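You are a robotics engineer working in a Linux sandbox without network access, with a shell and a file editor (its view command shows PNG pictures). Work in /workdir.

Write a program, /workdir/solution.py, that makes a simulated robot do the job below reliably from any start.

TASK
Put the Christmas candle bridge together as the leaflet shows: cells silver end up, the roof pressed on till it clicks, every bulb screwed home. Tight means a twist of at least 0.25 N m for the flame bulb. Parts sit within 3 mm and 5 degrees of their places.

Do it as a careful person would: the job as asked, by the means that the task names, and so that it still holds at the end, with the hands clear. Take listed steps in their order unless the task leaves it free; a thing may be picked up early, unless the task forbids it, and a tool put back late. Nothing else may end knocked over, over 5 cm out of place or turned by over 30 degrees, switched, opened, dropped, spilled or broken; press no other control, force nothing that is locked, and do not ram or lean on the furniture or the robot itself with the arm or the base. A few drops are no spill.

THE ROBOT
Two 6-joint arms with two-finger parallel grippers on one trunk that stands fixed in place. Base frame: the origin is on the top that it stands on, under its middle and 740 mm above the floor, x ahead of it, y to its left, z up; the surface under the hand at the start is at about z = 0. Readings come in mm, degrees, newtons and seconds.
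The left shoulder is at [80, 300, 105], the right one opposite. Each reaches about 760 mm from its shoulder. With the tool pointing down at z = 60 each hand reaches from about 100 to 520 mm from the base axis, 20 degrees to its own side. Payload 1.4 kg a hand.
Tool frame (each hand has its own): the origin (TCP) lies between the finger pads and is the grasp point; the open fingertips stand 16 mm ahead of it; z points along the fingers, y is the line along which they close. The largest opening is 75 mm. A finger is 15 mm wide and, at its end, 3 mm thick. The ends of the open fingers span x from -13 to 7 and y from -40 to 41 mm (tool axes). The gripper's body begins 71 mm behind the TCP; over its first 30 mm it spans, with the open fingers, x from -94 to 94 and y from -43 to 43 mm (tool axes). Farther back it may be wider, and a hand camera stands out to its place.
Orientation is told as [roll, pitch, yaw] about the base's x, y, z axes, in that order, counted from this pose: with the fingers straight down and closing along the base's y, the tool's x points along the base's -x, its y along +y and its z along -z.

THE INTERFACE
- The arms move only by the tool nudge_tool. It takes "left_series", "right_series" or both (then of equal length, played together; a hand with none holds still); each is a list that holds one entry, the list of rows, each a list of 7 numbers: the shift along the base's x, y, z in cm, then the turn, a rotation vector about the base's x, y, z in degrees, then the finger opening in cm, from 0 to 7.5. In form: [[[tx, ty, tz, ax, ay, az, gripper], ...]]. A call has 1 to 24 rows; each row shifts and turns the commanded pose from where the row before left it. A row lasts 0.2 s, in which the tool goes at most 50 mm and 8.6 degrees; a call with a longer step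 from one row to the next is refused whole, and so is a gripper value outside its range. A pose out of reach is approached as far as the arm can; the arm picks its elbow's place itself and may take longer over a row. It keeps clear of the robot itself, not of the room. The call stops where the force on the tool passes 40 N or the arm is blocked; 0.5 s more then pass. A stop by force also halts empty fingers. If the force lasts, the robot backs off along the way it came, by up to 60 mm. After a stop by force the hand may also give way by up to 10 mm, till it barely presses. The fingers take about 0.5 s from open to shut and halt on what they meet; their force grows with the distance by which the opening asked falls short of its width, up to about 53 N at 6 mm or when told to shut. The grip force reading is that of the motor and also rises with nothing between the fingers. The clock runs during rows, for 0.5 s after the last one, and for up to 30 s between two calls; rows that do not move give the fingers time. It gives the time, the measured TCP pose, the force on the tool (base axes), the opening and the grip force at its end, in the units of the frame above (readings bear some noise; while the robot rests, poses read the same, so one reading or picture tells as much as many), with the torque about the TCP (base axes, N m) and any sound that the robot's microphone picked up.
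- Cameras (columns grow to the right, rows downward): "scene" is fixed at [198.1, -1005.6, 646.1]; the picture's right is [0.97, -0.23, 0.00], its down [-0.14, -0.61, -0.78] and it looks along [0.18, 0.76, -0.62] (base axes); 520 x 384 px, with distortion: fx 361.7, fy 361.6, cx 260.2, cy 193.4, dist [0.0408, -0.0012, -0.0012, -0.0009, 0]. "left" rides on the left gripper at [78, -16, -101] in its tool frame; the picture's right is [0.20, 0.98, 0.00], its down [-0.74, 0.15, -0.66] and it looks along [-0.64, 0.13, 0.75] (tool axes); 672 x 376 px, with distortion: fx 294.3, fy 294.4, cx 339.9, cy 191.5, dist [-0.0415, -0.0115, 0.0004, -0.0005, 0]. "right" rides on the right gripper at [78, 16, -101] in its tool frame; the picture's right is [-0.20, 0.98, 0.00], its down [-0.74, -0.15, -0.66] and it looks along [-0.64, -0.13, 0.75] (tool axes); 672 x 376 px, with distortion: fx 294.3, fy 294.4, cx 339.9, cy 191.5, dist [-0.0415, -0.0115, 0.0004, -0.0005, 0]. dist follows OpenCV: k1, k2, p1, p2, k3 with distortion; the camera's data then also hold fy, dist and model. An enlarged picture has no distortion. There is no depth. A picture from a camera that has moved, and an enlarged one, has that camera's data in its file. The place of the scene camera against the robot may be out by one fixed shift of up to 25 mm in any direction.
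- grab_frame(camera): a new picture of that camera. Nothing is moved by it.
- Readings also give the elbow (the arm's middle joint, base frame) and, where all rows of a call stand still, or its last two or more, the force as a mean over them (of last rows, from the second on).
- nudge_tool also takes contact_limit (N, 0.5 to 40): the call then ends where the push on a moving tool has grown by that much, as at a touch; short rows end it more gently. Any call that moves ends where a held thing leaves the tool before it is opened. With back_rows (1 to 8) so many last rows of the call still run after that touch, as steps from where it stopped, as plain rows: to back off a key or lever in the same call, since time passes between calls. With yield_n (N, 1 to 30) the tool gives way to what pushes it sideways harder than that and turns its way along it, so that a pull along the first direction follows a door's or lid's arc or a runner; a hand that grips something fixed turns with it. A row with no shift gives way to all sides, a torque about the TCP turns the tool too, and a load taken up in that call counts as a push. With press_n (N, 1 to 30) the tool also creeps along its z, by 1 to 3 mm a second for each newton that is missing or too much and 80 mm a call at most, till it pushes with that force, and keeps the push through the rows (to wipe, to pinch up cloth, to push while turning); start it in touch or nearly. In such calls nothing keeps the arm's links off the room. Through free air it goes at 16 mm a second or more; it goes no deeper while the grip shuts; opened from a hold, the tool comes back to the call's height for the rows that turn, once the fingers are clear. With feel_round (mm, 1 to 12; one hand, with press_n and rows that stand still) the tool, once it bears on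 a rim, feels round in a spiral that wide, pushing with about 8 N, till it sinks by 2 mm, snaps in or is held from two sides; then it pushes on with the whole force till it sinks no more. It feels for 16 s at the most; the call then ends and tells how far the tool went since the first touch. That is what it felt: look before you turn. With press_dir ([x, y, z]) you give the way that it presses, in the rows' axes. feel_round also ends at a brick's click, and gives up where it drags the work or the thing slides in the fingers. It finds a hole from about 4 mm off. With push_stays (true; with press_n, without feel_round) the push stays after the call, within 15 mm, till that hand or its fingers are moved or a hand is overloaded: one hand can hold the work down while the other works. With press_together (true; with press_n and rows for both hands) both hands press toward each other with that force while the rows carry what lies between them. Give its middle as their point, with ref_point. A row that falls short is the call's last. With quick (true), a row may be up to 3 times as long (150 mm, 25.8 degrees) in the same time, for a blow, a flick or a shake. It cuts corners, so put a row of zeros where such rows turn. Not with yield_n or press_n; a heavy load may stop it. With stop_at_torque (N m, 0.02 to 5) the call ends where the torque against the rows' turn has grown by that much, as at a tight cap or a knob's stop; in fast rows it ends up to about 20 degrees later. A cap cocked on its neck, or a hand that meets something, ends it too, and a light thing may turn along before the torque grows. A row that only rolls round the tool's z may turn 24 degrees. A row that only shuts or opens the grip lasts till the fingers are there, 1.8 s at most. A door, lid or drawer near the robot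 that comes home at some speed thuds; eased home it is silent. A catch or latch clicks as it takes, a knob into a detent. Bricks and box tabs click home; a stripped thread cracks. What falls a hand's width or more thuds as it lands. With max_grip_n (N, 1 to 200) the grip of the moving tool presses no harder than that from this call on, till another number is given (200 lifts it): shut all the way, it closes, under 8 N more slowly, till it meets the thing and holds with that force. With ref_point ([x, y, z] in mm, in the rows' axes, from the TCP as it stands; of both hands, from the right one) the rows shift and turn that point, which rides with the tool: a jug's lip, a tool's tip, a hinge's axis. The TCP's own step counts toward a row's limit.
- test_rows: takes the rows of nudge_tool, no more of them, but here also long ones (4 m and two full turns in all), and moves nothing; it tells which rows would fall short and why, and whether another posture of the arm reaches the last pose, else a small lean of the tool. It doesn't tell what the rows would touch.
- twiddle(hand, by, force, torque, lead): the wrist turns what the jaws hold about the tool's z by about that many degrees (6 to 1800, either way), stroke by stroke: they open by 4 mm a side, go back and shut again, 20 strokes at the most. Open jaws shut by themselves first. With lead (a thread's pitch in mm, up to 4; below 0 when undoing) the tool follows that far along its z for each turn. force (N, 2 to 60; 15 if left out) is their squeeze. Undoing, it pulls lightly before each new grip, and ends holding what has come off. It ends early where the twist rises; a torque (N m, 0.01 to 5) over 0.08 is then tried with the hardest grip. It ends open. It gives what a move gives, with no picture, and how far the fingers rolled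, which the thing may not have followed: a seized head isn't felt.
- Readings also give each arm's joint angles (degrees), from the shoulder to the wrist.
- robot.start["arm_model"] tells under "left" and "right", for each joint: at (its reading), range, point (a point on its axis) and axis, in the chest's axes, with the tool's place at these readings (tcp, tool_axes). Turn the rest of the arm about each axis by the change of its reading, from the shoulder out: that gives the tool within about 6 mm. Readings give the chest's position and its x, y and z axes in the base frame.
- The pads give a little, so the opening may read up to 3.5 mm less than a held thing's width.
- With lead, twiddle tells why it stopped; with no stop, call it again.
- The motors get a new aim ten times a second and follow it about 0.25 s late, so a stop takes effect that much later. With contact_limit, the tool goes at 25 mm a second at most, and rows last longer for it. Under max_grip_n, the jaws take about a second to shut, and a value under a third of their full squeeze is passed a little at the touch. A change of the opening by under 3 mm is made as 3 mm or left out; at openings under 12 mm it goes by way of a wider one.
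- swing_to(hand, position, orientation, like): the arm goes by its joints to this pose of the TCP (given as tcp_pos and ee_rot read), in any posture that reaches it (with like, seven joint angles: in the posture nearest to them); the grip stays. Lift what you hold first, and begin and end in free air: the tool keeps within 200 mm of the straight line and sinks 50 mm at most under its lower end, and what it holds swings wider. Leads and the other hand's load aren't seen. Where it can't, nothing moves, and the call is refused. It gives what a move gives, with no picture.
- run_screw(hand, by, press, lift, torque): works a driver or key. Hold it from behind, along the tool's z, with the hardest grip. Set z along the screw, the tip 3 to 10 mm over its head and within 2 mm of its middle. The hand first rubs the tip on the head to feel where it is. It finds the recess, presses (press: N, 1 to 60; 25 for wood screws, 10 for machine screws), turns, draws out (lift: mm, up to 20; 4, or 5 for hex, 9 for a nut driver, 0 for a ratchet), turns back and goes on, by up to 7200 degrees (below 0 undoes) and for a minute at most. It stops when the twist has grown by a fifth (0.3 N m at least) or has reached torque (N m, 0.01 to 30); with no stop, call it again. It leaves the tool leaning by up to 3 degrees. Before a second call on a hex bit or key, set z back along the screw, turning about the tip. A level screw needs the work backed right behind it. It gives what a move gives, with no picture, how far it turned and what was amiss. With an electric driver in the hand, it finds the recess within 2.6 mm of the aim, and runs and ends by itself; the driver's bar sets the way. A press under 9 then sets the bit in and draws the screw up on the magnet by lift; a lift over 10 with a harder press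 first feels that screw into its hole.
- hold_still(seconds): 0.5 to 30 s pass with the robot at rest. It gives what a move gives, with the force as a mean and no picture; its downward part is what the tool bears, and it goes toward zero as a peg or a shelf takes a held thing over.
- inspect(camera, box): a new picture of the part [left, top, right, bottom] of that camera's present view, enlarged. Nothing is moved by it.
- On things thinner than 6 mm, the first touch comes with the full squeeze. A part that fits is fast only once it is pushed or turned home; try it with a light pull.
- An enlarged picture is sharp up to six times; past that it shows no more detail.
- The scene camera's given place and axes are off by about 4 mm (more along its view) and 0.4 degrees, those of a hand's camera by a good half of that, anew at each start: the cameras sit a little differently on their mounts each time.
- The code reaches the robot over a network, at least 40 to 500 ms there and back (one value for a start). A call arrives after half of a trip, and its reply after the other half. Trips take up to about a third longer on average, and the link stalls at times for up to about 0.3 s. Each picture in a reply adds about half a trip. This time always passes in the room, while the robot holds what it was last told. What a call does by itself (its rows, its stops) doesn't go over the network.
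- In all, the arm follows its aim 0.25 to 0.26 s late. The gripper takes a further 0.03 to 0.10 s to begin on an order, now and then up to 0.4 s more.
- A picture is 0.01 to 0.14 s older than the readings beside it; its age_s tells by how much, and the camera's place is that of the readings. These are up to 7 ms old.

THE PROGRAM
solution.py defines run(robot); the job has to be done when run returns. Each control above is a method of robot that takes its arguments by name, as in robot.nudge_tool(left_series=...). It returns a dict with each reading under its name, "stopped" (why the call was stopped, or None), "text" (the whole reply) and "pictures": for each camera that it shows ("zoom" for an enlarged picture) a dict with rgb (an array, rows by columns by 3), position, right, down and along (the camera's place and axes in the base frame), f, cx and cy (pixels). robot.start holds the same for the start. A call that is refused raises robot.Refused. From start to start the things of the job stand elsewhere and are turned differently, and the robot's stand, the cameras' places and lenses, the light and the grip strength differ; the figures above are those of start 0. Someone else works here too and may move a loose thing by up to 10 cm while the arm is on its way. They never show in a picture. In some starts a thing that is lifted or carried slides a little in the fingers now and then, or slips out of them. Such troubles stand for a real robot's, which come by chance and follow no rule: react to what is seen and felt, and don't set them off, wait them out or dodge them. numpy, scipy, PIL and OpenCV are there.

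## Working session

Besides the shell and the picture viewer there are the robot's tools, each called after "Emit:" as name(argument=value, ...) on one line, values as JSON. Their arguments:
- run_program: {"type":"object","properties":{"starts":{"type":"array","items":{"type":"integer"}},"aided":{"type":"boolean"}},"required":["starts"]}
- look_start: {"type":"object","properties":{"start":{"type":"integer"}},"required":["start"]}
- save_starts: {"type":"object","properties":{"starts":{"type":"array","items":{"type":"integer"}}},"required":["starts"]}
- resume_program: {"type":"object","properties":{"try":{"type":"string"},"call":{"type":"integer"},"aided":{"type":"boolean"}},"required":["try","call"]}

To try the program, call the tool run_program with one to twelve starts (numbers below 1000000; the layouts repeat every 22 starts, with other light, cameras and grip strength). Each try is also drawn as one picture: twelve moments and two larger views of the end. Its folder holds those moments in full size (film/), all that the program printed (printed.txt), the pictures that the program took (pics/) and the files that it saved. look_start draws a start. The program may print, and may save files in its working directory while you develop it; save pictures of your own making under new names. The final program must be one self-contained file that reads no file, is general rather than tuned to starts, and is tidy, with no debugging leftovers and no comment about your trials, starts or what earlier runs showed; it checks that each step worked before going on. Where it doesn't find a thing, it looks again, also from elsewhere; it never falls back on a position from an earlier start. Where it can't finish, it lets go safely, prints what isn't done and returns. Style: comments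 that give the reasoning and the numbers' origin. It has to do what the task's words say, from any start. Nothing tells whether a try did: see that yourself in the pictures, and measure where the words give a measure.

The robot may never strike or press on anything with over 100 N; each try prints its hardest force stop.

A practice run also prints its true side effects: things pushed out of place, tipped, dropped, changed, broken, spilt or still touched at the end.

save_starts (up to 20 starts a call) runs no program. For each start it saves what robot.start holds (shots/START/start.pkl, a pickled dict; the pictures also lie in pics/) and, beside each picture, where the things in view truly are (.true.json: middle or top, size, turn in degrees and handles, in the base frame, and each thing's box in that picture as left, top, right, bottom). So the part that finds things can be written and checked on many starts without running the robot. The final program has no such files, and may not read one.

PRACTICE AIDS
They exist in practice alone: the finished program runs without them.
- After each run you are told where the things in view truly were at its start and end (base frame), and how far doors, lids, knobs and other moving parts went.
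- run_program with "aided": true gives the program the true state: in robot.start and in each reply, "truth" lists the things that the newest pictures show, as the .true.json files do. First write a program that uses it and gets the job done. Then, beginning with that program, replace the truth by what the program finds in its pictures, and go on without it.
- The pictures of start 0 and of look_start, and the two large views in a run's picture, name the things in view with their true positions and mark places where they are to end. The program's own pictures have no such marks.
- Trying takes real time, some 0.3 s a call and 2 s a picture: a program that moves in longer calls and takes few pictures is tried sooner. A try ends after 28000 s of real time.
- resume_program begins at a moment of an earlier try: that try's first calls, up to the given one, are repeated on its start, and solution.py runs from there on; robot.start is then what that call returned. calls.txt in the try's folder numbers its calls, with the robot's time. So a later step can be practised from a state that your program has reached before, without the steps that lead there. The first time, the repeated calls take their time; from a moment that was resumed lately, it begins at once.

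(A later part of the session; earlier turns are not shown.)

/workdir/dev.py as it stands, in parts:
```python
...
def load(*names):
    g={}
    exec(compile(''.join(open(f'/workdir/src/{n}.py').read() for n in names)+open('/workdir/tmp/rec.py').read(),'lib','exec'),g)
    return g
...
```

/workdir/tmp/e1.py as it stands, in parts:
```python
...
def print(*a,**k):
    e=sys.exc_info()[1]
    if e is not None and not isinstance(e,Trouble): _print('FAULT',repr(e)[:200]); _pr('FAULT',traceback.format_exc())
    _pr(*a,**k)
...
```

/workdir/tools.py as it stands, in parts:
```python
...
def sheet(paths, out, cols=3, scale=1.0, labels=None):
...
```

```bash
cd /workdir && cat > tmp/pl.py <<'EOF'
# pl.py RUN from to [show n...] : list the pictures of a final-build try by call number
from dev import *
run=sys.argv[1]
calls=[l.split() for l in open(f'runs/{run}/calls.txt')]
shots=[(int(c[0]),float(c[1])) for c in calls if c[3] in('grab_frame','inspect')]
fs=sorted((f for f in glob.glob(f'runs/{run}/pics/*.png') if not os.path.basename(f).startswith('000')),key=lambda f:int(os.path.basename(f).split('_')[0]))
M={n:(t,f) for (n,t),f in zip(shots,fs[len(fs)-len(shots):])}
if sys.argv[2]=='show':
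    ns=[int(a) for a in sys.argv[3:]]
    sheet([cv2.resize(cv2.imread(M[n][1]),(525,295),interpolation=cv2.INTER_CUBIC) for n in ns],'tmp/a.png',3,1,labels=ns)
else:
    print(len(shots),len(fs))
    for n,(t,f) in M.items():
        if int(sys.argv[2])<=n<=int(sys.argv[3]):
            d=json.load(open(f[:-4]+'.json')); print(n,t,os.path.basename(f),np.round(d['position']).astype(int).tolist(),np.round(d['along'],2).tolist())
EOF
./py tmp/pl.py 045_start217 1100 1215
```

```text
430 430
1103 1881.3 1170_right.png [407, -389, 160] [0.45, 0.4, -0.8]
1104 1882.0 1171_zoom.png [407, -389, 160] [0.45, 0.4, -0.8]
1108 1888.4 1175_right.png [338, -523, 293] [0.64, 0.11, -0.76]
1110 1893.7 1177_right.png [388, -437, 115] [0.59, 0.7, -0.41]
1111 1894.3 1178_zoom.png [388, -437, 115] [0.59, 0.7, -0.41]
1115 1903.9 1182_right.png [352, -166, 289] [0.23, -0.61, -0.76]
1117 1907.6 1184_right.png [208, -257, 287] [0.49, -0.34, -0.81]
1120 1915.3 1187_right.png [218, -424, 278] [0.52, 0.44, -0.73]
1123 1923.8 1190_right.png [213, -317, 298] [0.32, -0.25, -0.92]
1125 1928.0 1192_right.png [215, -306, 287] [0.37, -0.47, -0.8]
1126 1928.6 1193_zoom.png [215, -306, 287] [0.37, -0.47, -0.8]
1129 1934.2 1196_right.png [314, -131, 292] [0.37, -0.49, -0.79]
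1131 1938.9 1198_right.png [329, -128, 315] [0.58, -0.15, -0.8]
1132 1939.5 1199_zoom.png [329, -128, 315] [0.58, -0.15, -0.8]
1135 1943.9 1202_right.png [334, -10, 348] [0.48, -0.43, -0.77]
1137 1951.0 1204_right.png [376, -363, 149] [0.66, 0.15, -0.74]
1138 1951.7 1205_zoom.png [376, -363, 149] [0.66, 0.15, -0.74]
1142 1958.7 1209_right.png [248, -338, 288] [0.58, 0.37, -0.72]
1144 1964.2 1212_right.png [376, -362, 151] [0.66, 0.16, -0.73]
1145 1964.8 1213_zoom.png [376, -362, 151] [0.66, 0.16, -0.73]
1149 1972.2 1217_right.png [212, -422, 296] [0.55, 0.42, -0.72]
1151 1978.4 1219_right.png [384, -360, 162] [0.6, 0.13, -0.79]
1152 1979.1 1220_zoom.png [384, -360, 162] [0.6, 0.13, -0.79]
1154 1981.4 1222_zoom.png [382, -359, 138] [0.59, 0.13, -0.8]
1158 1991.8 1226_right.png [367, -566, 341] [0.09, -0.01, -1.0]
1160 1995.8 1228_right.png [244, -318, 342] [0.45, -0.37, -0.81]
1162 1998.7 1230_right.png [285, -380, 382] [0.37, -0.3, -0.88]
1165 2008.0 1233_right.png [360, -385, 132] [0.77, 0.32, -0.55]
1166 2008.6 1234_zoom.png [360, -385, 132] [0.77, 0.32, -0.55]
1168 2010.9 1236_zoom.png [357, -386, 106] [0.76, 0.33, -0.56]
1172 2019.7 1240_right.png [238, -251, 316] [0.0, -0.1, -0.99]
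1175 2028.8 1243_right.png [354, -387, 122] [0.81, 0.33, -0.48]
1176 2029.4 1244_zoom.png [354, -387, 122] [0.81, 0.33, -0.48]
1178 2031.8 1246_zoom.png [351, -389, 98] [0.8, 0.34, -0.49]
1181 2037.0 1249_right.png [242, -364, 286] [0.63, 0.29, -0.72]
1183 2042.5 1251_right.png [385, -359, 160] [0.6, 0.13, -0.79]
1184 2043.2 1252_zoom.png [385, -359, 160] [0.6, 0.13, -0.79]
1186 2045.5 1254_zoom.png [382, -358, 138] [0.59, 0.14, -0.8]
1189 2051.4 1257_right.png [313, -524, 309] [0.36, 0.5, -0.79]
1192 2059.7 1260_right.png [271, -196, 309] [0.25, -0.53, -0.81]
1195 2067.8 1264_right.png [226, -336, 296] [0.55, 0.35, -0.76]
1197 2074.4 1266_right.png [354, -388, 122] [0.82, 0.32, -0.48]
1198 2075.0 1267_zoom.png [354, -388, 122] [0.82, 0.32, -0.48]
1200 2077.3 1269_zoom.png [351, -388, 97] [0.81, 0.34, -0.48]
1204 2086.4 1273_right.png [293, -413, 350] [0.19, 0.0, -0.98]
1207 2096.1 1276_right.png [386, -356, 160] [0.6, 0.13, -0.79]
1208 2096.8 1277_zoom.png [386, -356, 160] [0.6, 0.13, -0.79]
1210 2099.1 1279_zoom.png [381, -358, 137] [0.6, 0.13, -0.79]
```

```bash
cd /workdir && ./py tmp/pl.py 045_start217 show 1103 1104 1110 1111 1137 1138 1151 1152 1154 1166 1168 1178
```

```text
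(no output)
```

View /workdir/tmp/a.png

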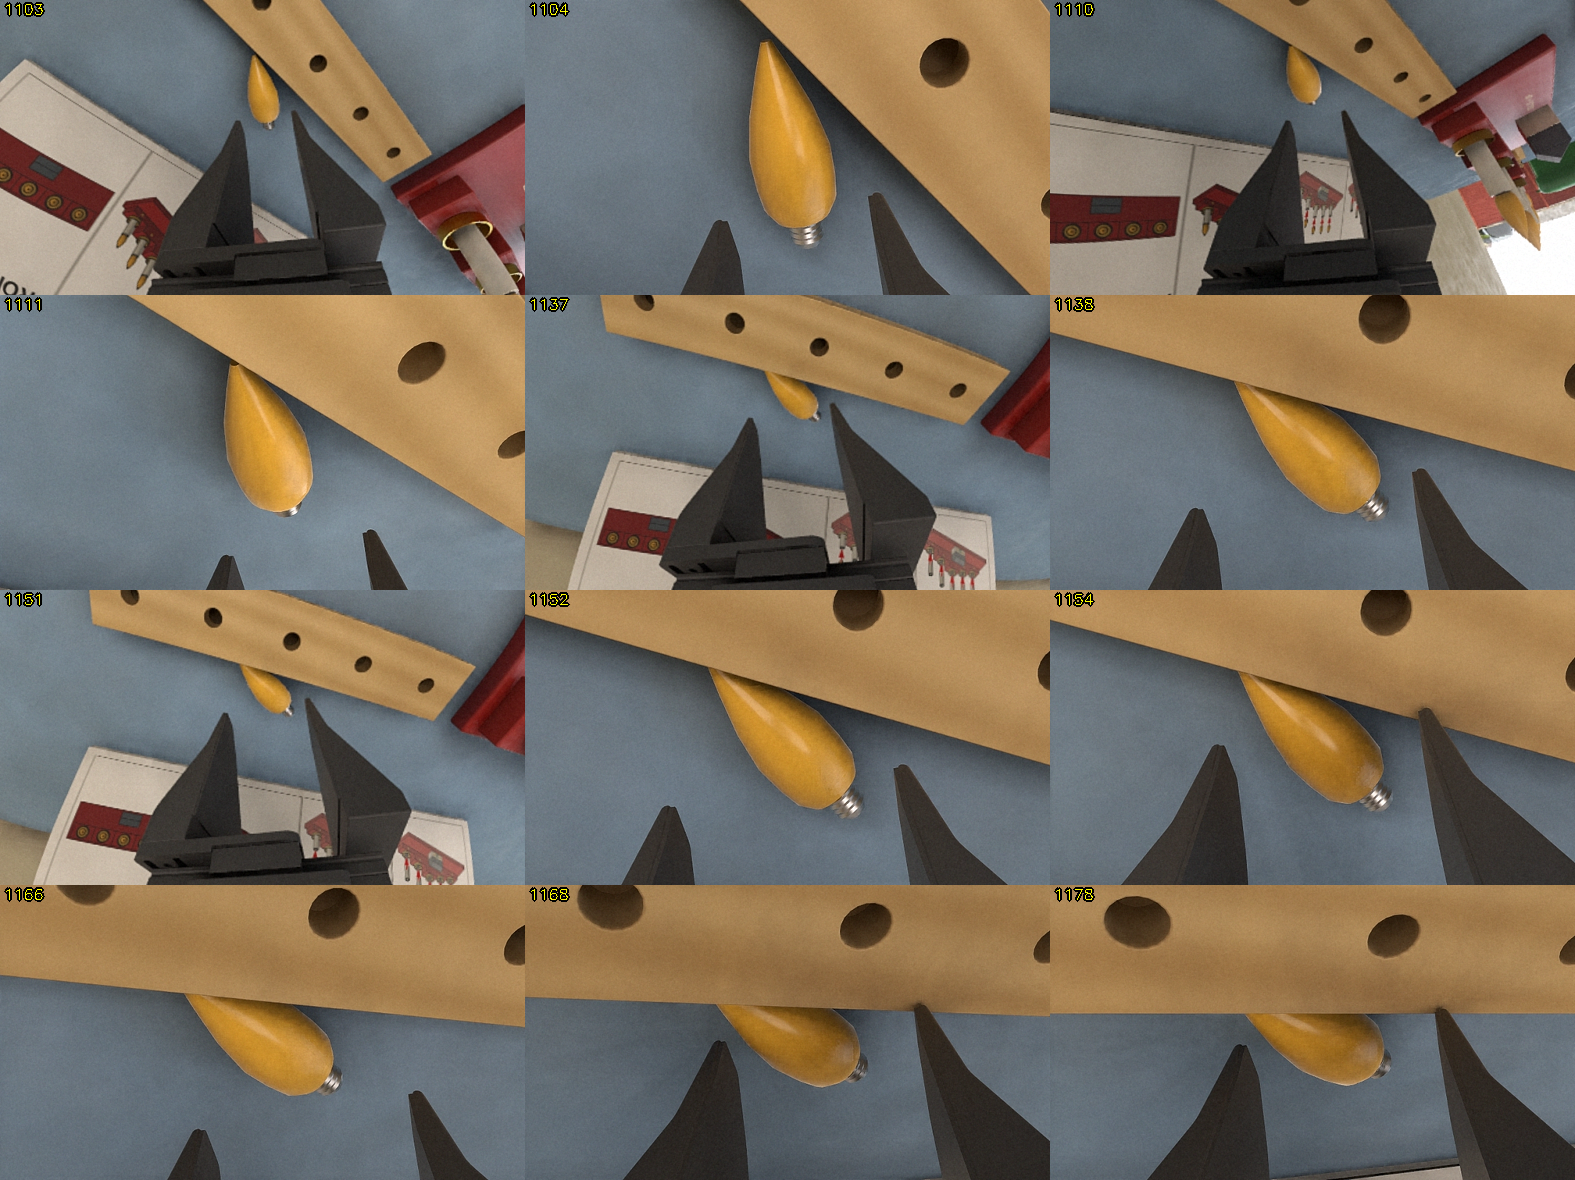

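```bash
cd /workdir && cat src/g_scene.py
```

```text
# ---------------------------------------------------------------- keeping track of what is where

class Scene:
    """The things on the table, kept up to date from the hands' pictures."""
    CELL_SIZE = 6.0  # of the floor map

    def __init__(self, robot):
        self.robot, self.belief, self.sounds = robot, Belief(), []
        self.hands = [Hand(robot, name, self.belief, self.sounds) for name in HANDS]
        self.gains = {name: balance(data) for name, data in robot.start["pictures"].items()}
        self.things, self.bridge, self.leaflet, self.site = [], None, None, None

    def loose(self, kind):
        """The things of this kind that wait on the table and were seen often enough to be sure of, best seen first."""
        return sorted((t for t in self.things if t.kind is kind and t.sightings >= 3 and t.place is None and not t.holder),
                      key=lambda t: -t.sightings)

    def placed(self):
        return [t for t in self.things if t.place is not None]

    def where(self, thing):
        if thing.holder:
            return thing.holder.tool() @ thing.grip
        return thing.T if thing.place is None else self.bridge.T @ thing.place

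    def forget(self, thing):
        if thing in self.things:
            self.things.remove(thing)
        self.belief.remove(thing)

    def picture(self, hand, data, opening=None):
        pic = Picture(data, self.gains[hand.hand])
        hand.note_picture(pic)
        return hand.lens(pic, opening)

    def others(self, pic, thing):
        """What may hide part of the thing."""
        eye, found = pic.T[:3, 3], []
        ray = apply(self.where(thing), thing.kind.centre) - eye
        there = [(t.kind, self.where(t)) for t in self.things + [self.leaflet] * bool(self.leaflet) if t is not thing]
        for kind, T in there + [(LINK, pose(X)) for hand in self.hands for X in arm_balls(*hand.links(hand.q)[1:])[0]]:
            to = apply(T, kind.centre) - eye
            if norm(to - ray * np.clip(to @ ray / (ray @ ray), 0, 1)) < kind.radius + thing.kind.radius:
                found.append((kind.pieces, T))
        return found

    def fit(self, pic, thing, S, begin=None, pieces=None, widest=16):
        """Fit the thing's edges, searching as far as the covariance S lets its corners stray."""
        T, kind = self.where(thing), thing.kind
        scale = pic.scale(T[:3, 3])
        stray = math.sqrt(np.trace(S[:3, :3]) / 2 + np.trace(S[3:, 3:]) * kind.radius ** 2 / 3) * min(scale, 5.0)
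        reach = min(max(2 + 2 * stray, 3) if begin is None else max(0.13 * kind.radius * min(scale, 5.0), 4), widest)
        reaches = np.geomspace(reach, 2, 2 + int(reach / 4.5)).round().astype(int)
        pieces = pieces or (kind.close if pic.enlarged else kind.pieces)
        return fit_edges([(pic, self.others(pic, thing))], pieces, T, S, reaches, begin)

    def colours(self, pic, thing, T, shade=None):
        """Of the pixels where its body should show at T: the shares in its own colour and in the table's, and their number."""
        mask = cv2.erode(pic.paint(pic.blank(), thing.kind.body, T), np.ones((3, 3), np.uint8))
        v, u = np.nonzero(mask & (pic.covered == 0))
        step = 1 + len(u) // 150
        v, u = v[::step], u[::step]
        rays, depth = pic.rays(np.c_[u, v]), np.full((2, len(u)), np.inf)
        for pieces, S in [(thing.kind.pieces, T), *self.others(pic, thing)]:
            for s in pieces:
                if isinstance(s, Solid):
                    row = int(S is not T or s not in thing.kind.body)
                    depth[row] = np.minimum(depth[row], s.entry(apply(inv(S), pic.T[:3, 3]), rays @ S[:3, :3]))
        v, u = v[depth[0] < depth[1]], u[depth[0] < depth[1]]
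        if len(u) == 0:
            return 0.0, 0.0, 0
        return pic.shades[shade or thing.kind.shade][v, u].mean(), pic.shades["table"][v, u].mean(), len(u) * step

    def track(self, hand, pic, thing, begin=None):
        """Look for a thing where it should be. True if it is there, False if it is not, None if the picture cannot tell."""
        H, S = self.belief.seen_from(hand, thing)
        fit = self.fit(pic, thing, S, begin)
        own, table, count = self.colours(pic, thing, fit.T)
        step = gap(thing.T, fit.T)
        if fit.hits >= 10 and fit.share > 0.55 and own > 0.35 and step @ np.linalg.solve(S, step) < 40:
            self.belief.absorb(H, S, step, fit.info)
            pic.T = hand.eye()
            thing.sightings, thing.misses = thing.sightings + 1, 0
            self.snap(thing)
            if thing.kind is PEG_STRIP and has_holes(pic, thing.T):
                thing.kind = BULB_STRIP
            return True
        own, table, count = self.colours(pic, thing, thing.T)
        return False if count > 40 and (table > 0.5 or own < 0.2) else None

    def level(self, X):
        """The height of what a part at X lies on: the table, or the bridge's plate if it has fallen there."""
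        x, y, _ = apply(inv(self.bridge.T), X)
        return PLATE_TOP * (RED_PARTS[0].distance(np.array([x, y, PLATE_TOP / 2])) < 0)

    def snap(self, thing):
        """Once a thing's height and tilt are plain, and they are those of a rest, it is taken to rest exactly so."""
        doubt = self.belief.doubt(thing)
        if not 0.3 ** 2 < doubt[2, 2] < 1.6 ** 2 or thing.sightings < 3:
            return
        for rest, _ in thing.kind.rests:
            up = thing.T[:3, :3] @ rest[2, :3]
            centre = apply(thing.T, thing.kind.centre)
            T = turned(thing.T, rotvec(turn_between(up, EZ)), centre)
            drop = T[2, 3] - rest[2, 3] - self.level(centre)
            if angle(up, EZ) < 5 * DEG and abs(drop) < 2.6:
                self.belief.pin(thing, shifted(T, -drop * EZ), spread((300, 300, 0.25), (0.3, 0.3, 60)))

    def add(self, kind, T):
        thing = Thing(kind, T)
        self.belief.add(thing, first_doubt(kind, T))
        self.things.append(thing)
        return thing

    def on_the_table(self, pic, X):
        """Whether a thing could stand at X and be seen there."""
        eye, p, M = pic.T[:3, 3], apply(inv(self.site), X), inv(self.leaflet.T)
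        return ((TABLE[0] < p[:2]).all() and (p[:2] < TABLE[1]).all() and norm(X - eye) < 750 and norm(X[:2]) > 60
                and not any((np.abs(X - hand.base[:3, 3])[:2] < (42, 108)).all() for hand in self.hands)
                and not LEAFLET.pieces[0].hides(apply(M, eye), apply(M, X[None]))[0])

    def explained(self, pic, missed=(), colours=None):
        """The pixels on known things, or on their pieces of these colours."""
        mask = pic.blank()
        for thing in self.things:
            if thing not in missed:
                pic.paint(mask, [s for s in thing.kind.pieces if not colours or s.colour in colours], self.where(thing))
        return pic.grown(mask, 2) > 0

    def discover(self, hand, pic, missed):
        """Find things in the holders' seats, and in the patches of colour that no known thing explains."""
        for thing in [t for t in self.things if t.kind.seats and t not in missed]:
            for kind, at in thing.kind.seats:
                T = thing.T @ pose(at)
                if (not any(norm(self.where(t)[:3, 3] - T[:3, 3]) < 15 for t in self.things if t.kind is kind and t not in missed)
                        and self.colours(pic, Thing(kind, T), T)[0] > 0.3):
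                    self.admit(hand, pic, [(kind, T)], missed)
        paper = pic.paint(pic.blank(), LEAFLET.pieces, self.leaflet.T) > 0
        for shade, kinds, alike in (("wood", HOLDERS, ("wood", "yellow")), ("green", [CELL], ("green",)),
                                    ("dark", [ROOF], ("slate", "dark", "white", "silver", "green", "yellow", "wood", None)),
                                    ("white", [SLEEVE], ("white", "silver", "slate", None)),
                                    ("gold", [DISH, BULB], ("yellow",)), ("warm", [DISH, BULB], ("wood", "yellow"))):
            patches = pic.shades[shade] & ~self.explained(pic, missed, alike) & (pic.covered == 0)
            votes = np.where(patches, 1, np.where(self.explained(pic, missed) | (pic.covered > 0), -0.2, -1)).astype(np.float32)
            # Specks are dropped, but for green ones: a far cell shows no more than that.
            solid = patches.astype(np.uint8) if shade == "green" else pic.grown(pic.grown(patches & ~paper, -1), 1)
            _, _, stats, centres = cv2.connectedComponentsWithStats(solid)
            for (_, _, w, h, area), uv in zip(stats[1:], centres[1:]):
                X = pic.on_level(uv, 15)
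                fitting = [k for k in kinds if 0.2 < area / pic.scale(X) ** 2 / k.face < (6 if k in PARTS else 2.2)]
                if fitting and self.on_the_table(pic, X):
                    matches = [(score, k, T) for k in fitting
                               for T, score in match_outline(pic, k, votes, uv, max(w, h) / 2, self.level(X))]
                    self.admit(hand, pic, [m[1:] for m in sorted(matches, key=lambda m: -m[0])[:3] if m[0] > 0.45], missed)

    def admit(self, hand, pic, matches, missed):
        """Take the match whose edges bear it out best for a new thing; it replaces one that was not found there."""
        things, best, best_score = self.things, None, 0
        self.things = [t for t in things if t not in missed]
        for kind, T in matches:
            if pic.shows(pic.project(apply(T, kind.inside))).mean() > 0.85:
                guess = Thing(kind, T)
                fit = self.fit(pic, guess, first_doubt(kind, T), T)
                own, _, count = self.colours(pic, guess, fit.T)
                pure = count > 8 and own > (0.45 if kind is CELL else 0.62)  # its surroundings bleed into a slim cell
                score = fit.hits - 0.6 * fit.total
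                if fit.hits >= 12 and fit.share > 0.68 and score > best_score and pure and abs(fit.T[2, 3] - T[2, 3]) < 22:
                    best, best_score = (kind, T, fit.T), score
        self.things = things
        if best:
            kind, T, fitted = best
            for old in [t for t in missed if t in things and t.kind.shade == kind.shade]:
                if norm(apply(old.T, old.kind.centre) - apply(fitted, kind.centre)) < 0.8 * max(kind.radius, old.kind.radius):
                    self.forget(old)
            thing = self.add(kind, T)
            if not self.track(hand, pic, thing, fitted):
                self.forget(thing)

    def track_bridge(self, hand, pic):
        """Look for the bridge where it should be, and failing that anywhere in the picture. True if it was found."""
        if pic.shows(pic.project(apply(self.bridge.T, STEPS))).sum() < 2 and pic.shades["red"].mean() < 0.04:
            return None
        seen = self.track(hand, pic, self.bridge)
        if not seen and not pic.enlarged:
            T, score = find_bridge(pic)
            if score > 0.5:
                seen = self.track(hand, pic, self.bridge, T)
            if score > 0.5 and not seen:  # it may have been pushed
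                sure = self.belief.P.copy()
                self.belief.loosen(self.bridge, first_doubt(BRIDGE, T))
                seen = self.track(hand, pic, self.bridge, T)
                if not seen:
                    self.belief.P = sure
        return seen

    def study(self, hand, pic):
        """Take in a picture. Returns the things that it shows."""
        seen = [self.bridge] if self.track_bridge(hand, pic) else []
        if self.leaflet is None:
            return seen
        missed = []
        for thing in sorted(self.things, key=lambda t: -t.sightings):
            centre = apply(thing.T, thing.kind.centre)
            if thing is self.bridge or thing.holder or thing.place is not None or norm(centre - pic.T[:3, 3]) > 750:
                continue
            if not pic.shows(pic.project(apply(thing.T, thing.kind.inside))).any():
                continue
            found = self.track(hand, pic, thing)
            (seen if found else missed).append(thing)
            thing.misses += found is False
        if not pic.enlarged:
            before = set(self.things)
            self.discover(hand, pic, missed)
            seen += [t for t in self.things if t not in before]
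        for thing in missed:
            if thing.misses > (thing.sightings > 2):
                self.forget(thing)
        # Where two entries have run together, the smaller or less seen one was the other thing, or a part of it.
        for thing in seen:
            X = apply(thing.T, thing.kind.inside)
            for other in self.things:
                seated = thing.T[2, 2] > 0.9 and any(kind is thing.kind for kind, _ in other.kind.seats)
                size = round(other.kind.radius / thing.kind.radius - 1)
                if other is not thing and not seated and (size, other.sightings) >= (0, thing.sightings * (size == 0)):
                    Y = apply(inv(self.where(other)), X)
                    if norm(Y[0]) < 2 * other.kind.radius + 60 and (other.kind.pieces[0].distance(Y) < 0).mean() > 0.33:
                        self.forget(thing)
                        break
        return [t for t in seen if t in self.things]

    def find_leaflet(self, pics):
        """Lay the pictures on the table's plane; the leaflet's front edge is where the table gives way to paper."""
        xs, ys = (np.arange(lo, hi, self.CELL_SIZE) for lo, hi in TABLE.T)
        X = apply(self.site, np.stack(np.meshgrid(xs, ys, [0.0], indexing="ij"), -1)[:, :, 0])
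        table, paper = np.zeros((2, len(xs), len(ys)))
        for pic in pics:
            uv = pic.project(X)
            ok = pic.shows(uv) & (np.linalg.norm(X - pic.T[:3, 3], axis=-1) < 750)
            u, v = np.round(uv[ok]).astype(int).T
            table[ok] += pic.shades["table"][v, u]
            paper[ok] += pic.shades["white"][v, u]
        votes = np.clip(paper, 0, 1) - np.clip(table, 0, 2)
        best, best_score = None, -9e9
        x, y = np.meshgrid(np.arange(-12, 13) * self.CELL_SIZE, np.arange(-44, 45) * self.CELL_SIZE, indexing="ij")
        for yaw in np.arange(-14, 15, 2) * DEG:
            ahead, aside = x * math.cos(yaw) + y * math.sin(yaw), np.abs(y * math.cos(yaw) - x * math.sin(yaw))
            stencil = 1.5 * ((0 < ahead) & (ahead < 30) & (aside < 212)) - 0.5 * ((np.abs(ahead) < 30) & (aside < 250))
            _, score, _, (j, i) = cv2.minMaxLoc(cv2.filter2D(votes, -1, stencil, borderType=cv2.BORDER_CONSTANT))
            if score > best_score:
                best, best_score = self.site @ on_table(xs[i], ys[j], yaw), score
        self.leaflet = Thing(LEAFLET, best)


def first_doubt(kind, T):
    """How far a match may be off. Parts may stand on something or lean against it; round ones need no roll."""
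    if kind not in PARTS:
        return spread((60, 60, 0.05), (0.02, 0.02, 10))
    tilt = 3 if T[2, 2] > 0.9 else 14
    return spread((40, 40, 7 if kind is SLEEVE else 4), 0) + spread(0, (tilt, tilt, 10 if kind is ROOF else 0.01), T[:3, :3])


def has_holes(pic, T):
    """The two strips have nearly one outline, but the bulbs' one has holes, a third as bright as the wood between them."""
    holes, wood = (pic.project(apply(T, [(0, y, 17.8) for y in row])) for row in (ROW, (ROW[1:] + ROW[:-1]) / 2))
    holes, wood = (pic.rgb[(*np.round(uv[pic.shows(uv)]).astype(int).T[::-1], 0)] for uv in (holes, wood))
    return len(holes) > 2 and len(wood) > 1 and np.median(holes) < 0.47 * np.median(wood)


def find_bridge(pic):
    """The bridge's pose from one picture alone, and its score."""
    red = pic.shades["red"]
    # Bare table speaks against the bridge; anything else may be an arm in front of it.
    votes = np.where(red, 1, np.where(pic.shades["table"], -1, -0.3)).astype(np.float32) * (pic.covered == 0)
    _, _, stats, centres = cv2.connectedComponentsWithStats(pic.grown(red, 1))
    found = [(None, 0.0)]
    for k in 1 + np.argsort(-stats[1:, cv2.CC_STAT_AREA])[:2]:
        X = pic.on_level(centres[k], 30)
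        if norm(X[:2]) < 900 and stats[k, cv2.CC_STAT_AREA] > 0.12 * BRIDGE.face * pic.scale(X) ** 2:
            found += match_outline(pic, BRIDGE, votes, centres[k], 60 * pic.scale(X))
    return max(found, key=lambda f: f[1])
```

```bash
cd /workdir && cat src/c_things.py | head -95; cat src/e_room.py | head -110
```

```text
# ---------------------------------------------------------------- the things (sizes fitted to enlarged pictures, mm)

class Kind:
    """A kind of thing, with its origin in the middle of its foot and z up its axis.

    pieces are what it shows, close what it shows when enlarged, prisms what it takes up, and shade its colour class.
    Each rest is a way that it can lie on the table: a pose, and the turn about the upright after which it looks the
    same again (0: it is round)."""

    def __init__(self, name, count, shade, pieces, prisms, rests, close=None):
        self.name, self.count, self.shade, self.pieces, self.prisms = name, count, shade, pieces, prisms
        self.rests, self.seats = rests, ()
        self.close = self.on_bridge = close or pieces
        self.body = [s for s in pieces if s.colour in (pieces[0].colour, "silver")]
        corners = np.vstack([s.corners for s in pieces])
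        self.low, self.high = corners.min(0), corners.max(0)
        self.centre, self.radius = (self.low + self.high) / 2, norm(self.high - self.low) / 2
        rng, body = np.random.default_rng(0), pieces[0]
        self.face = np.prod(np.sort(np.ptp(body.corners, axis=0))[1:])
        a, b = body.corners[rng.integers(len(body.corners), size=(2, 48))]
        self.inside = body.centre + 0.85 * (a + rng.random((48, 1)) * (b - a) - body.centre)

    def balls_at(self, T):
        """Balls that fill it out when it is carried at the pose T."""
        size = self.high - self.low
        r = size.min() / 2
        counts = np.ceil((size - 2 * r) / r - 0.1).astype(int) + 1
        X = np.stack(np.meshgrid(*map(np.linspace, self.low + r, self.high - r, counts)), -1).reshape(-1, 3)
        if self.rests[0][1] == 0 and size[0] > size[2]:
            X = ring(size[0] / 2 - r, r, 12)
        return np.c_[apply(T, X), np.full(len(X), r * 1.1)]


def lowest(kind, T):
    return min(apply(T, s.corners)[:, 2].min() for s in kind.pieces)


def lying(radius):
    return pose((0, 0, radius), rot(EY * math.pi / 2))


def holder(name, half, height, seats, more, prisms=()):
    lo, hi = (-half[0], -half[1], 0), (*half, height)
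    kind = Kind(name, 1, "wood", [block(lo, hi, "wood", 1), *more], [slab(lo, hi), *prisms], [(pose(), math.pi)])
    kind.seats = seats
    return kind


# The bridge's axes: origin on the table under the middle post, x away from the cottage, y along the row.
STEPS = [np.array([0.0, 72.0 * k, 88.0 - 24.0 * abs(k)]) for k in range(-2, 3)]
POST, PLATE_TOP, EAVES, LIP = 66.0, 17.8, 45.4, 52.0
COTTAGE = np.array([-69.8, 0, 0])
CELL_HOLES = [COTTAGE + (0, y, LIP) for y in (-16, 16)]

RED_PARTS = [block((-97, -189, 1.1), (29, 189, PLATE_TOP), "red", 1.5)] + [
    block((-23.3, y - 35.4, 14), (23.3, y + 35.4, z), "red", 1.5) for _, y, z in STEPS]
WHITE_PARTS = [block(COTTAGE + (-20.8, -33.9, PLATE_TOP), COTTAGE + (20.8, 33.9, EAVES), "white"),
               block(COTTAGE + (-17.4, -30.2, EAVES), COTTAGE + (17.4, 30.2, LIP), "white")]
BRIDGE = Kind("bridge", 1, "red",
              RED_PARTS + WHITE_PARTS + [lathe([(7, 0), (7, POST)], "dark", s) for s in STEPS]
              + [Rim(s + EZ * POST, 5.5, "dark") for s in STEPS] + [Rim(c, 7.6, "dark") for c in CELL_HOLES],
              [slab(s.corners.min(0), s.corners.max(0)) for s in RED_PARTS + WHITE_PARTS]
              + [rod(7, s, s + EZ * POST) for s in STEPS], [(pose(), 2 * math.pi)])

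# From afar the sides of a cell's silver end only mirror their surroundings.
CELL_SHAFT, CELL_END = lathe([(6.9, 0), (6.9, 33.4)], "green"), [(6.9, 48.1), (6.4, 48.8)]
CELL = Kind("cell", 2, "cell", [CELL_SHAFT, lathe([(6.9, 33.4), (6.9, 47.6)]), lathe([(6.9, 47.6), *CELL_END], "silver")],
            [rod(7, (0, 0, 0), (0, 0, 50))], [(pose(), 0), (lying(7), 2 * math.pi)],
            [CELL_SHAFT, lathe([(6.9, 33.4), *CELL_END], "silver")])
ROOF = Kind("roof", 1, "dark",
            [Solid([(x, y, z) for x, z in ((-21.2, 0), (21.2, 0), (-21.2, 24.3), (21.2, 24.3), (0, 40.7))
                    for y in (-34.2, 34.2)], "slate")],
            [slab((-21.2, -34.2, 0), (21.2, 34.2, 29)), slab((-13, -34.2, 0), (13, 34.2, 41))], [(pose(), math.pi)])
DISH_WALL, DISH_MOUTH = [(16, 0), (20.85, 1.9), (20.9, 12)], Rim((0, 0, 12), 19.04, "any")
DISH_RIMS = [Rim((0, 0, 12), 20.9, "yellow"), DISH_MOUTH, Rim((0, 0, 3), 7.78, "any", mouth=DISH_MOUTH)]
DISH = Kind("dish", 5, "warm", [lathe(DISH_WALL, "yellow")], [rod(21, (0, 0, 0), (0, 0, 12))], [(pose(), 0)],
            [lathe(DISH_WALL, "yellow"), *DISH_RIMS])
DISH.on_bridge = [lathe(DISH_WALL), *DISH_RIMS[:2]]  # there its wall mirrors the red
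SLEEVE = Kind("sleeve", 5, "white",
              [lathe([(10.85, 0.4), (10.85, 61.6)], "white"), Rim((0, 0, 61.8), 7.7, "dark"), Rim((0, 0, 0.2), 7.7, "dark", -1)],
              [rod(11, (0, 0, 0), (0, 0, 62))], [(pose(), 0), (lying(11), math.pi)])
GLASS = lathe([(7.1, 9.6), (9.5, 13.8), (10.3, 20), (10.3, 27.7), (7.8, 37.6), (4.9, 45), (1.25, 54)], "yellow")
THREAD = [(2.8, 0.35), (4.26, 2), (4.26, 9.6)]
BULB = Kind("bulb", 5, "warm", [GLASS, lathe(THREAD)],
            [rod(4.5, (0, 0, 0), (0, 0, 54)), rod(10.4, (0, 0, 10), (0, 0, 33)), rod(8.5, (0, 0, 33), (0, 0, 44))],
            [(lying(10.3), 2 * math.pi)], [GLASS, lathe(THREAD, "silver")])
BULB.on_bridge = BULB.pieces
PARTS = (CELL, ROOF, DISH, SLEEVE, BULB)

ROW = 47.8 * np.arange(-2, 3)
HOLDERS = (holder("bulb strip", (22, 119), 17.8, [(BULB, (0, y, 9)) for y in ROW], [Rim((0, y, 17.8), 4.9, "dark") for y in ROW]),
           holder("peg strip", (21.4, 119), 11.8, [(SLEEVE, (0, y, 12)) for y in ROW],
                  [lathe([(6.4, 11.8), (6.4, 33.1)], "wood", (0, y, 0)) for y in ROW],


# ---------------------------------------------------------------- keeping clear

def balls_between(a, b, radius, count):
    return np.c_[np.linspace(a, b, count), np.full(count, radius)]


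def hand_balls(sign, opening):
    """The gripper as balls (x, y, z, radius) in the tool's axes; small and close at the tips, where room is tight."""
    balls = []
    for z, count in ((14.5, 3), (8, 3), (1, 4), (-6, 5), (-13, 5), (-22, 5), (-33, 4), (-45, 4), (-58, 4)):
        r = np.interp(-z, -FINGER[:, 0], FINGER[:, 4]) / 2
        far = max(-7 - 0.8 * (16 - z), -30) - 1.42 * max(-13 - z, 0)
        for y in (opening / 2 + r, -opening / 2 - r):
            balls.append(balls_between((7 - r, y, z), (far + r, y, z), r, count))
    for x in (-78, -52, -26, -2):
        balls.append(balls_between((x, -30, -85), (x, 30, -85), 15, 4))
    balls.append(balls_between((-44, 0, -112), (-44, 0, -166), 38, 3))
    balls.append(balls_between((5, 6 * sign, -115), (66, 14 * sign, -112), 10, 4))
    balls.append([(84, 16 * sign, -108, 18)])
    return np.vstack(balls)


def arm_balls(points, axes):
    """Upper arm, forearm and wrist as balls; the forearm leaves the elbow 60 mm to one side."""
    _, shoulder, elbow, wrist, centre, _ = np.moveaxis(points, -2, 0)
    along, across = unit(wrist - elbow), cross(unit(wrist - elbow), axes[..., 2, :])
    bend = elbow + 14.3 * along + 58.3 * across
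    spans = ((shoulder, elbow, (0.5, 0.67, 0.83, 1)), (bend, wrist, (0, 0.17, 0.33, 0.5, 0.67, 0.83, 1)), (wrist, centre, (0.5,)),
             (centre, centre + 45 * cross(unit(centre - wrist), axes[..., 3, :]), (1,)))
    X = np.stack([a + s * (b - a) for a, b, shares in spans for s in shares], -2)
    return X, np.array([44.0, 44, 44, 52, 48] + [40] * 8)


class Obstacles:
    """Prisms with rounded edges, each given as (T, half sizes, radius)."""

    def __init__(self, prisms):
        self.prisms = []
        for T, half, radius in prisms:
            extent = np.abs(T[:3, :3]) @ (half + (radius, radius, 0))
            self.prisms.append((inv(T), half, radius, T[:3, 3] - extent, T[:3, 3] + extent))

    def distances(self, X, radii, far=30.0):
        """For each set of balls in the stack X, how far it is from each prism, counted up to `far`."""
        sets, radii = len(X), np.tile(radii, len(X))
        X = X.reshape(-1, 3)
        found = np.full((sets, len(self.prisms)), far)
        low, high = X.T - radii - far, X.T + radii + far
        all_low, all_high = low.min(1), high.max(1)
        for k, (M, half, radius, lo, hi) in enumerate(self.prisms):
            if (all_low > hi).any() or (all_high < lo).any():
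                continue
            near = np.flatnonzero((low[2] < hi[2]) & (low[0] < hi[0]) & (high[0] > lo[0]) & (low[1] < hi[1]) & (high[1] > lo[1]))
            out = np.abs(apply(M, X[near])) - half
            side, end = np.hypot(np.maximum(out[:, 0], 0), np.maximum(out[:, 1], 0)) - radius, out[:, 2]
            d = np.full(len(X), far)
            d[near] = np.hypot(np.maximum(side, 0), np.maximum(end, 0)) + np.minimum(np.maximum(side, end), 0) - radii[near]
            found[:, k] = d.reshape(sets, -1).min(1)
        return found


class Room(Obstacles):
    """What one arm has to keep clear of. Its hand also stays above the height `floor`."""
    # The robot refuses to bring a hand, as its readings have it, into this space round the arms' feet, or so near to its own
    # shoulder; both mapped with test_rows.
    SHOULDER_GUARD = 53.0
    GUARDED = Obstacles([(pose((60, y, 0)), np.array(half), radius) for y in (-300, 300)
                         for half, radius in (((3, 71, 60), 42.0), ((0, 0, 142), 56.0))])

    def __init__(self, arm, prisms, floor=0.0):
        super().__init__(prisms)
        self.arm, self.floor = arm, floor

    def clearances(self, Q, balls):
        """For each posture, how far the arm and the balls on its tool are from each prism, from the robot, and last from the floor.

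        What is far from the fingertips is less exactly known and modelled, so it is counted up to 5 mm larger."""
        eye, points, axes = self.arm.links(Q)
        X = apply(eye @ self.arm.tcp, balls[:, :3])
        radii = balls[:, 3] + np.clip((-balls[:, 2] - 20) / 15, 0, 5)
        links, thick = arm_balls(points, axes)
        own = np.linalg.norm(X[:, ::4, None] - links[:, None, :4], axis=-1) - radii[::4, None] - thick[:4] - 24
        read = apply(self.arm.forward(Q), balls[:, :3])
        guarded = np.minimum(self.GUARDED.distances(read, radii).min(1),
                             (np.linalg.norm(read - self.arm.frames(Q)[1][:, 1:2], axis=-1) - radii).min(1) - self.SHOULDER_GUARD)
        return np.c_[self.distances(np.concatenate([X, links], 1), np.r_[radii, thick]), own.min((1, 2)), guarded,
                     (links[..., 2] - thick).min(1), (X[..., 2] - radii).min(1) - self.floor]

    def clearance(self, Q, balls):
        return self.clearances(Q, balls).min(1) if len(Q) else np.zeros(0)


LEVERS = np.array([450.0, 450, 350, 260, 210, 130])  # about how far the hand's outermost part goes for a radian


def length(dq):
    return np.linalg.norm(dq * LEVERS, axis=-1)


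def find_route(room, start, goal, balls, rng, margin=14.0):
    """Corners of a free way in joint space, or None. Two trees grow toward each other, then corners are cut."""
    ends = np.array([start, goal])
    tight = room.clearances(ends, balls) - 1  # what is close at either end may be left or neared along a slope

    def free_share(a, b):
        count = int(length(b - a) / 9) + 2
        Q = np.linspace(a, b, count)
        need = np.minimum((tight + 0.12 * length(Q[:, None] - ends)[..., None]).min(1), margin)
```

```bash
cd /workdir && ./py tmp/pl.py 045_start217 1 1100 | grep right.png | awk '{ if ($0 ~ /, -[3-6][0-9][0-9], /) print }' | tail -40; ./py tmp/pl.py 045_start218 1440 1850 | grep -v zoom | awk '{print $1,$2,substr($3,6,1),$4,$5,$6,$7,$8,$9}' | head -150
```

```text
17 46.3 024_right.png [485, -333, 406] [-0.08, 0.16, -0.98]
25 66.8 035_right.png [204, -424, 399] [0.31, 0.02, -0.95]
101 210.8 127_right.png [143, -367, 152] [0.62, -0.39, -0.68]
724 1157.2 781_right.png [379, -395, 153] [0.67, -0.02, -0.74]
965 1619.5 1029_right.png [354, -432, 154] [0.29, -0.62, -0.73]
668 668       
1440 2301.6 l [241, 201, 643] [0.78, 0.58, 0.22]
1443 2304.4 l [240, 200, 642] [0.78, 0.58, 0.22]
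1446 2307.2 l [241, 200, 640] [0.8, 0.57, 0.22]
1449 2310.0 l [241, 199, 640] [0.8, 0.56, 0.22]
1452 2312.7 l [241, 199, 638] [0.8, 0.55, 0.22]
1458 2319.9 l [240, 197, 636] [0.81, 0.54, 0.22]
1461 2322.7 l [240, 197, 636] [0.81, 0.54, 0.22]
1464 2325.4 l [243, 197, 636] [0.81, 0.54, 0.22]
1467 2328.2 l [243, 196, 636] [0.81, 0.54, 0.22]
1470 2330.9 l [244, 196, 635] [0.81, 0.54, 0.23]
1473 2333.7 l [244, 196, 635] [0.81, 0.54, 0.23]
1479 2350.8 l [244, 196, 635] [0.82, 0.52, 0.22]
1482 2353.6 l [245, 196, 635] [0.82, 0.52, 0.22]
1485 2356.3 l [246, 196, 634] [0.83, 0.52, 0.22]
1488 2359.1 l [246, 196, 634] [0.83, 0.52, 0.21]
1491 2361.8 l [246, 196, 634] [0.83, 0.52, 0.22]
1494 2364.6 l [246, 196, 634] [0.83, 0.52, 0.22]
1497 2367.3 l [248, 195, 632] [0.85, 0.49, 0.2]
1500 2370.1 l [251, 195, 632] [0.85, 0.48, 0.2]
1503 2372.8 l [247, 194, 632] [0.86, 0.46, 0.2]
1506 2375.6 l [243, 192, 632] [0.86, 0.46, 0.21]
1509 2378.3 l [243, 193, 632] [0.86, 0.46, 0.21]
1512 2381.1 l [245, 193, 631] [0.87, 0.45, 0.21]
1515 2383.8 l [246, 193, 631] [0.87, 0.45, 0.2]
1518 2386.5 l [246, 193, 630] [0.88, 0.44, 0.2]
1521 2389.2 l [245, 192, 630] [0.88, 0.43, 0.2]
1524 2392.0 l [248, 192, 630] [0.88, 0.43, 0.19]
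1527 2394.7 l [248, 192, 628] [0.89, 0.42, 0.19]
1530 2397.5 l [248, 192, 628] [0.89, 0.42, 0.19]
1533 2400.3 l [250, 193, 627] [0.89, 0.41, 0.18]
1536 2403.0 l [250, 192, 627] [0.89, 0.41, 0.18]
1539 2405.8 l [251, 192, 626] [0.89, 0.41, 0.18]
1542 2408.4 l [253, 192, 625] [0.9, 0.4, 0.18]
1548 2415.2 l [250, 195, 629] [0.88, 0.43, 0.19]
1551 2417.9 l [250, 196, 629] [0.88, 0.43, 0.19]
1554 2420.9 l [251, 197, 630] [0.88, 0.43, 0.19]
1557 2423.6 l [252, 196, 629] [0.88, 0.43, 0.19]
1560 2426.6 l [250, 195, 628] [0.88, 0.43, 0.2]
1563 2429.3 l [250, 195, 628] [0.88, 0.43, 0.2]
1566 2432.0 l [254, 196, 627] [0.89, 0.42, 0.18]
1569 2434.7 l [253, 196, 627] [0.89, 0.42, 0.19]
1572 2437.4 l [256, 196, 626] [0.9, 0.4, 0.17]
1575 2440.2 l [256, 195, 626] [0.9, 0.4, 0.17]
1578 2443.1 l [260, 191, 623] [0.92, 0.37, 0.16]
1581 2445.9 l [262, 191, 622] [0.92, 0.36, 0.15]
1584 2448.6 l [262, 190, 621] [0.92, 0.36, 0.15]
1587 2451.4 l [262, 191, 621] [0.92, 0.36, 0.15]
1590 2454.1 l [264, 191, 620] [0.93, 0.35, 0.14]
1593 2456.8 l [264, 191, 620] [0.93, 0.35, 0.14]
1596 2459.6 l [264, 190, 619] [0.93, 0.33, 0.13]
1599 2462.3 l [264, 190, 618] [0.94, 0.32, 0.13]
1602 2465.0 l [266, 191, 617] [0.94, 0.31, 0.12]
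1605 2467.7 l [266, 191, 616] [0.95, 0.3, 0.12]
1608 2470.5 l [267, 191, 615] [0.95, 0.29, 0.11]
1611 2473.2 l [267, 191, 615] [0.95, 0.28, 0.11]
1614 2476.0 l [269, 191, 615] [0.95, 0.28, 0.1]
1620 2482.5 l [264, 191, 623] [0.95, 0.3, 0.09]
1623 2485.3 l [264, 191, 623] [0.95, 0.3, 0.09]
1626 2488.0 l [267, 191, 623] [0.95, 0.3, 0.08]
1629 2490.8 l [268, 192, 624] [0.95, 0.3, 0.07]
1632 2493.5 l [266, 191, 626] [0.95, 0.3, 0.07]
1635 2496.3 l [264, 191, 625] [0.95, 0.3, 0.08]
1638 2499.0 l [266, 191, 624] [0.95, 0.3, 0.08]
1641 2501.8 l [269, 191, 623] [0.95, 0.29, 0.07]
1644 2504.5 l [270, 191, 622] [0.96, 0.29, 0.07]
1647 2507.3 l [270, 191, 621] [0.96, 0.28, 0.07]
1650 2510.0 l [270, 190, 621] [0.96, 0.28, 0.07]
1653 2512.7 l [273, 191, 620] [0.96, 0.27, 0.05]
1656 2515.4 l [272, 191, 620] [0.96, 0.26, 0.05]
1659 2518.2 l [272, 191, 618] [0.96, 0.26, 0.05]
1662 2521.0 l [272, 190, 618] [0.97, 0.25, 0.05]
1665 2524.0 l [274, 191, 617] [0.97, 0.24, 0.04]
1668 2526.8 l [275, 192, 616] [0.97, 0.24, 0.04]
1671 2529.5 l [276, 191, 615] [0.97, 0.23, 0.03]
1674 2532.3 l [275, 191, 615] [0.97, 0.22, 0.03]
1677 2535.0 l [279, 192, 614] [0.98, 0.22, 0.02]
1680 2537.7 l [277, 192, 614] [0.98, 0.22, 0.03]
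1683 2540.4 l [280, 192, 613] [0.98, 0.21, 0.01]
1686 2543.2 l [279, 192, 613] [0.98, 0.21, 0.01]
1689 2546.0 l [282, 192, 613] [0.98, 0.2, -0.01]
1695 2552.6 l [277, 192, 613] [0.98, 0.2, 0.01]
1698 2555.4 l [276, 191, 614] [0.98, 0.21, 0.01]
1701 2558.2 l [277, 193, 614] [0.98, 0.21, 0.01]
1704 2560.9 l [277, 193, 614] [0.98, 0.21, 0.01]
1707 2563.7 l [275, 194, 616] [0.98, 0.22, 0.01]
1710 2566.5 l [278, 193, 616] [0.98, 0.21, -0.01]
1713 2569.2 l [281, 192, 615] [0.98, 0.2, -0.03]
1716 2571.9 l [283, 192, 615] [0.98, 0.2, -0.04]
1719 2574.7 l [283, 192, 614] [0.98, 0.2, -0.04]
1722 2577.4 l [284, 193, 614] [0.98, 0.19, -0.05]
1725 2580.1 l [282, 192, 613] [0.98, 0.19, -0.04]
1728 2582.8 l [284, 192, 613] [0.98, 0.17, -0.07]
1731 2585.5 l [283, 193, 613] [0.98, 0.16, -0.06]
1734 2588.2 l [285, 193, 612] [0.98, 0.16, -0.08]
1737 2590.9 l [284, 193, 612] [0.98, 0.16, -0.08]
1740 2593.7 l [286, 193, 612] [0.98, 0.15, -0.1]
1743 2596.4 l [286, 194, 611] [0.98, 0.14, -0.1]
1746 2599.2 l [286, 194, 612] [0.99, 0.13, -0.11]
1749 2602.1 l [286, 194, 611] [0.99, 0.13, -0.11]
1752 2604.8 l [287, 194, 610] [0.99, 0.12, -0.12]
1755 2607.8 l [287, 194, 609] [0.99, 0.11, -0.13]
1758 2610.4 l [288, 194, 609] [0.98, 0.1, -0.14]
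1761 2613.2 l [289, 195, 609] [0.98, 0.09, -0.15]
1767 2619.8 l [286, 195, 608] [0.98, 0.1, -0.14]
1770 2622.6 l [287, 194, 607] [0.98, 0.1, -0.15]
1773 2625.2 l [288, 194, 605] [0.98, 0.1, -0.16]
1776 2628.0 l [288, 194, 605] [0.98, 0.1, -0.17]
1779 2630.7 l [289, 194, 603] [0.98, 0.1, -0.18]
1782 2633.5 l [287, 194, 604] [0.98, 0.1, -0.18]
1785 2636.3 l [288, 194, 603] [0.97, 0.09, -0.22]
1788 2639.2 l [289, 194, 602] [0.97, 0.09, -0.23]
1791 2642.0 l [288, 194, 602] [0.97, 0.08, -0.22]
1794 2644.7 l [289, 194, 599] [0.97, 0.09, -0.22]
1797 2647.5 l [289, 195, 597] [0.97, 0.08, -0.23]
1800 2650.3 l [288, 194, 597] [0.97, 0.08, -0.22]
1803 2653.1 l [289, 195, 596] [0.97, 0.07, -0.23]
1806 2655.8 l [286, 194, 597] [0.97, 0.06, -0.22]
1809 2658.6 l [289, 195, 596] [0.97, 0.06, -0.23]
1812 2661.3 l [288, 196, 594] [0.97, 0.05, -0.24]
1815 2664.0 l [288, 195, 594] [0.97, 0.05, -0.24]
1818 2666.9 l [289, 196, 593] [0.97, 0.03, -0.26]
1821 2669.6 l [289, 196, 592] [0.96, 0.03, -0.27]
1824 2672.3 l [287, 196, 592] [0.96, 0.03, -0.27]
1827 2675.1 l [289, 196, 591] [0.96, 0.03, -0.28]
1830 2677.8 l [289, 198, 589] [0.96, 0.01, -0.29]
1833 2680.6 l [289, 197, 588] [0.96, 0.0, -0.3]
```

```bash
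cd /workdir && ./py tmp/pl.py 045_start218 1230 1441 | awk '{print $1,$2,substr($3,6,1),$4,$5,$6,$7,$8,$9}' | tr -d '[],' | paste - - | head -70
```

```text
668 668       	1231 1899.3 r 358 -200 185 0.9 -0.43 0.06
1232 1899.8 z 358 -200 185 0.9 -0.43 0.06	1234 1901.7 z 357 -198 165 0.9 -0.43 0.08
1236 1903.5 z 359 -198 162 0.9 -0.43 0.08	1240 1908.0 z 361 -198 156 0.9 -0.43 0.07
1242 1910.3 z 360 -199 163 0.9 -0.43 0.09	1244 1912.3 z 356 -199 153 0.89 -0.42 0.17
1246 1914.2 z 357 -199 151 0.89 -0.42 0.16	1248 1915.8 z 358 -198 151 0.89 -0.42 0.16
1250 1917.5 z 358 -197 151 0.89 -0.42 0.16	1252 1919.1 z 357 -198 149 0.89 -0.42 0.16
1256 1923.5 z 358 -197 143 0.9 -0.42 0.15	1259 1927.1 z 359 -198 179 0.89 -0.42 0.15
1260 1927.4 r 359 -198 179 0.89 -0.42 0.15	1261 1927.8 z 359 -198 179 0.89 -0.42 0.15
1263 1932.8 r 418 -364 215 0.52 0.81 -0.28	1264 1933.4 z 418 -364 215 0.52 0.81 -0.28
1272 1946.3 z 405 -153 192 0.6 -0.77 -0.22	1279 1960.8 z 402 -156 191 0.61 -0.76 -0.22
1287 1976.4 z 403 -156 192 0.61 -0.76 -0.22	1294 1991.2 z 403 -155 191 0.61 -0.76 -0.22
1302 2006.9 z 402 -156 189 0.61 -0.76 -0.23	1311 2024.0 z 402 -155 189 0.61 -0.76 -0.22
1320 2040.9 z 402 -156 188 0.61 -0.76 -0.22	1329 2057.9 z 404 -155 189 0.61 -0.76 -0.22
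1330 2058.2 r 404 -155 189 0.61 -0.76 -0.22	1331 2058.7 z 404 -155 189 0.61 -0.76 -0.22
1339 2073.4 z 362 -224 188 0.94 -0.25 -0.23	1340 2073.8 r 362 -224 188 0.94 -0.25 -0.23
1341 2074.3 z 362 -224 188 0.94 -0.25 -0.23	1345 2083.6 r 436 -527 300 0.42 -0.38 -0.82
1346 2084.0 z 436 -527 300 0.42 -0.38 -0.82	1348 2086.8 r 454 -368 355 0.44 -0.5 -0.75
1349 2087.3 z 454 -368 355 0.44 -0.5 -0.75	1353 2096.5 r 294 -486 291 0.45 0.39 -0.8
1355 2101.2 r 438 -462 302 0.48 0.09 -0.88	1356 2101.7 z 438 -462 302 0.48 0.09 -0.88
1359 2110.2 r 424 -267 295 0.08 -0.49 -0.87	1360 2110.7 z 424 -267 295 0.08 -0.49 -0.87
1363 2115.0 r 365 -184 292 0.32 -0.49 -0.81	1366 2123.9 r 540 -616 72 0.98 0.18 -0.02
1367 2124.3 z 540 -616 72 0.98 0.18 -0.02	1369 2126.5 z 556 -623 42 0.98 0.18 -0.01
1373 2132.7 z 560 -626 64 0.98 0.19 -0.0	1378 2149.7 r 500 -59 331 0.32 0.23 -0.92
1380 2153.2 r 253 -25 322 0.29 -0.04 -0.96	1382 2156.3 r 107 -78 343 0.12 0.07 -0.99
1384 2161.3 r 160 -361 274 0.65 -0.16 -0.74	1386 2166.1 r 218 -212 328 0.35 -0.54 -0.77
1388 2171.0 r 32 101 343 -0.06 0.08 -0.99	1391 2180.8 r 443 -389 316 0.49 0.36 -0.79
1392 2181.3 z 443 -389 316 0.49 0.36 -0.79	1395 2185.8 r 230 -386 302 0.19 0.19 -0.96
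1397 2188.9 r 396 -313 328 0.07 -0.02 -1.0	1400 2198.0 r 342 -150 333 0.05 -0.5 -0.86
1402 2201.7 r 418 28 325 -0.27 0.08 -0.96	1404 2205.6 r 50 70 340 0.03 0.3 -0.95
1406 2211.5 r 401 -483 376 0.15 0.13 -0.98	1409 2221.9 r 536 -439 86 0.78 0.6 -0.17
1410 2222.4 z 536 -439 86 0.78 0.6 -0.17	1412 2224.6 z 535 -441 54 0.78 0.6 -0.18
1417 2231.5 z 538 -443 81 0.79 0.6 -0.17	1422 2251.8 r -251 -17 63 0.7 0.71 0.04
1423 2252.3 z -251 -17 63 0.7 0.71 0.04	1428 2259.6 r -250 -14 57 0.7 0.71 0.07
1437 2296.8 l 153 225 711 0.23 0.78 0.59	1440 2301.6 l 241 201 643 0.78 0.58 0.22
```

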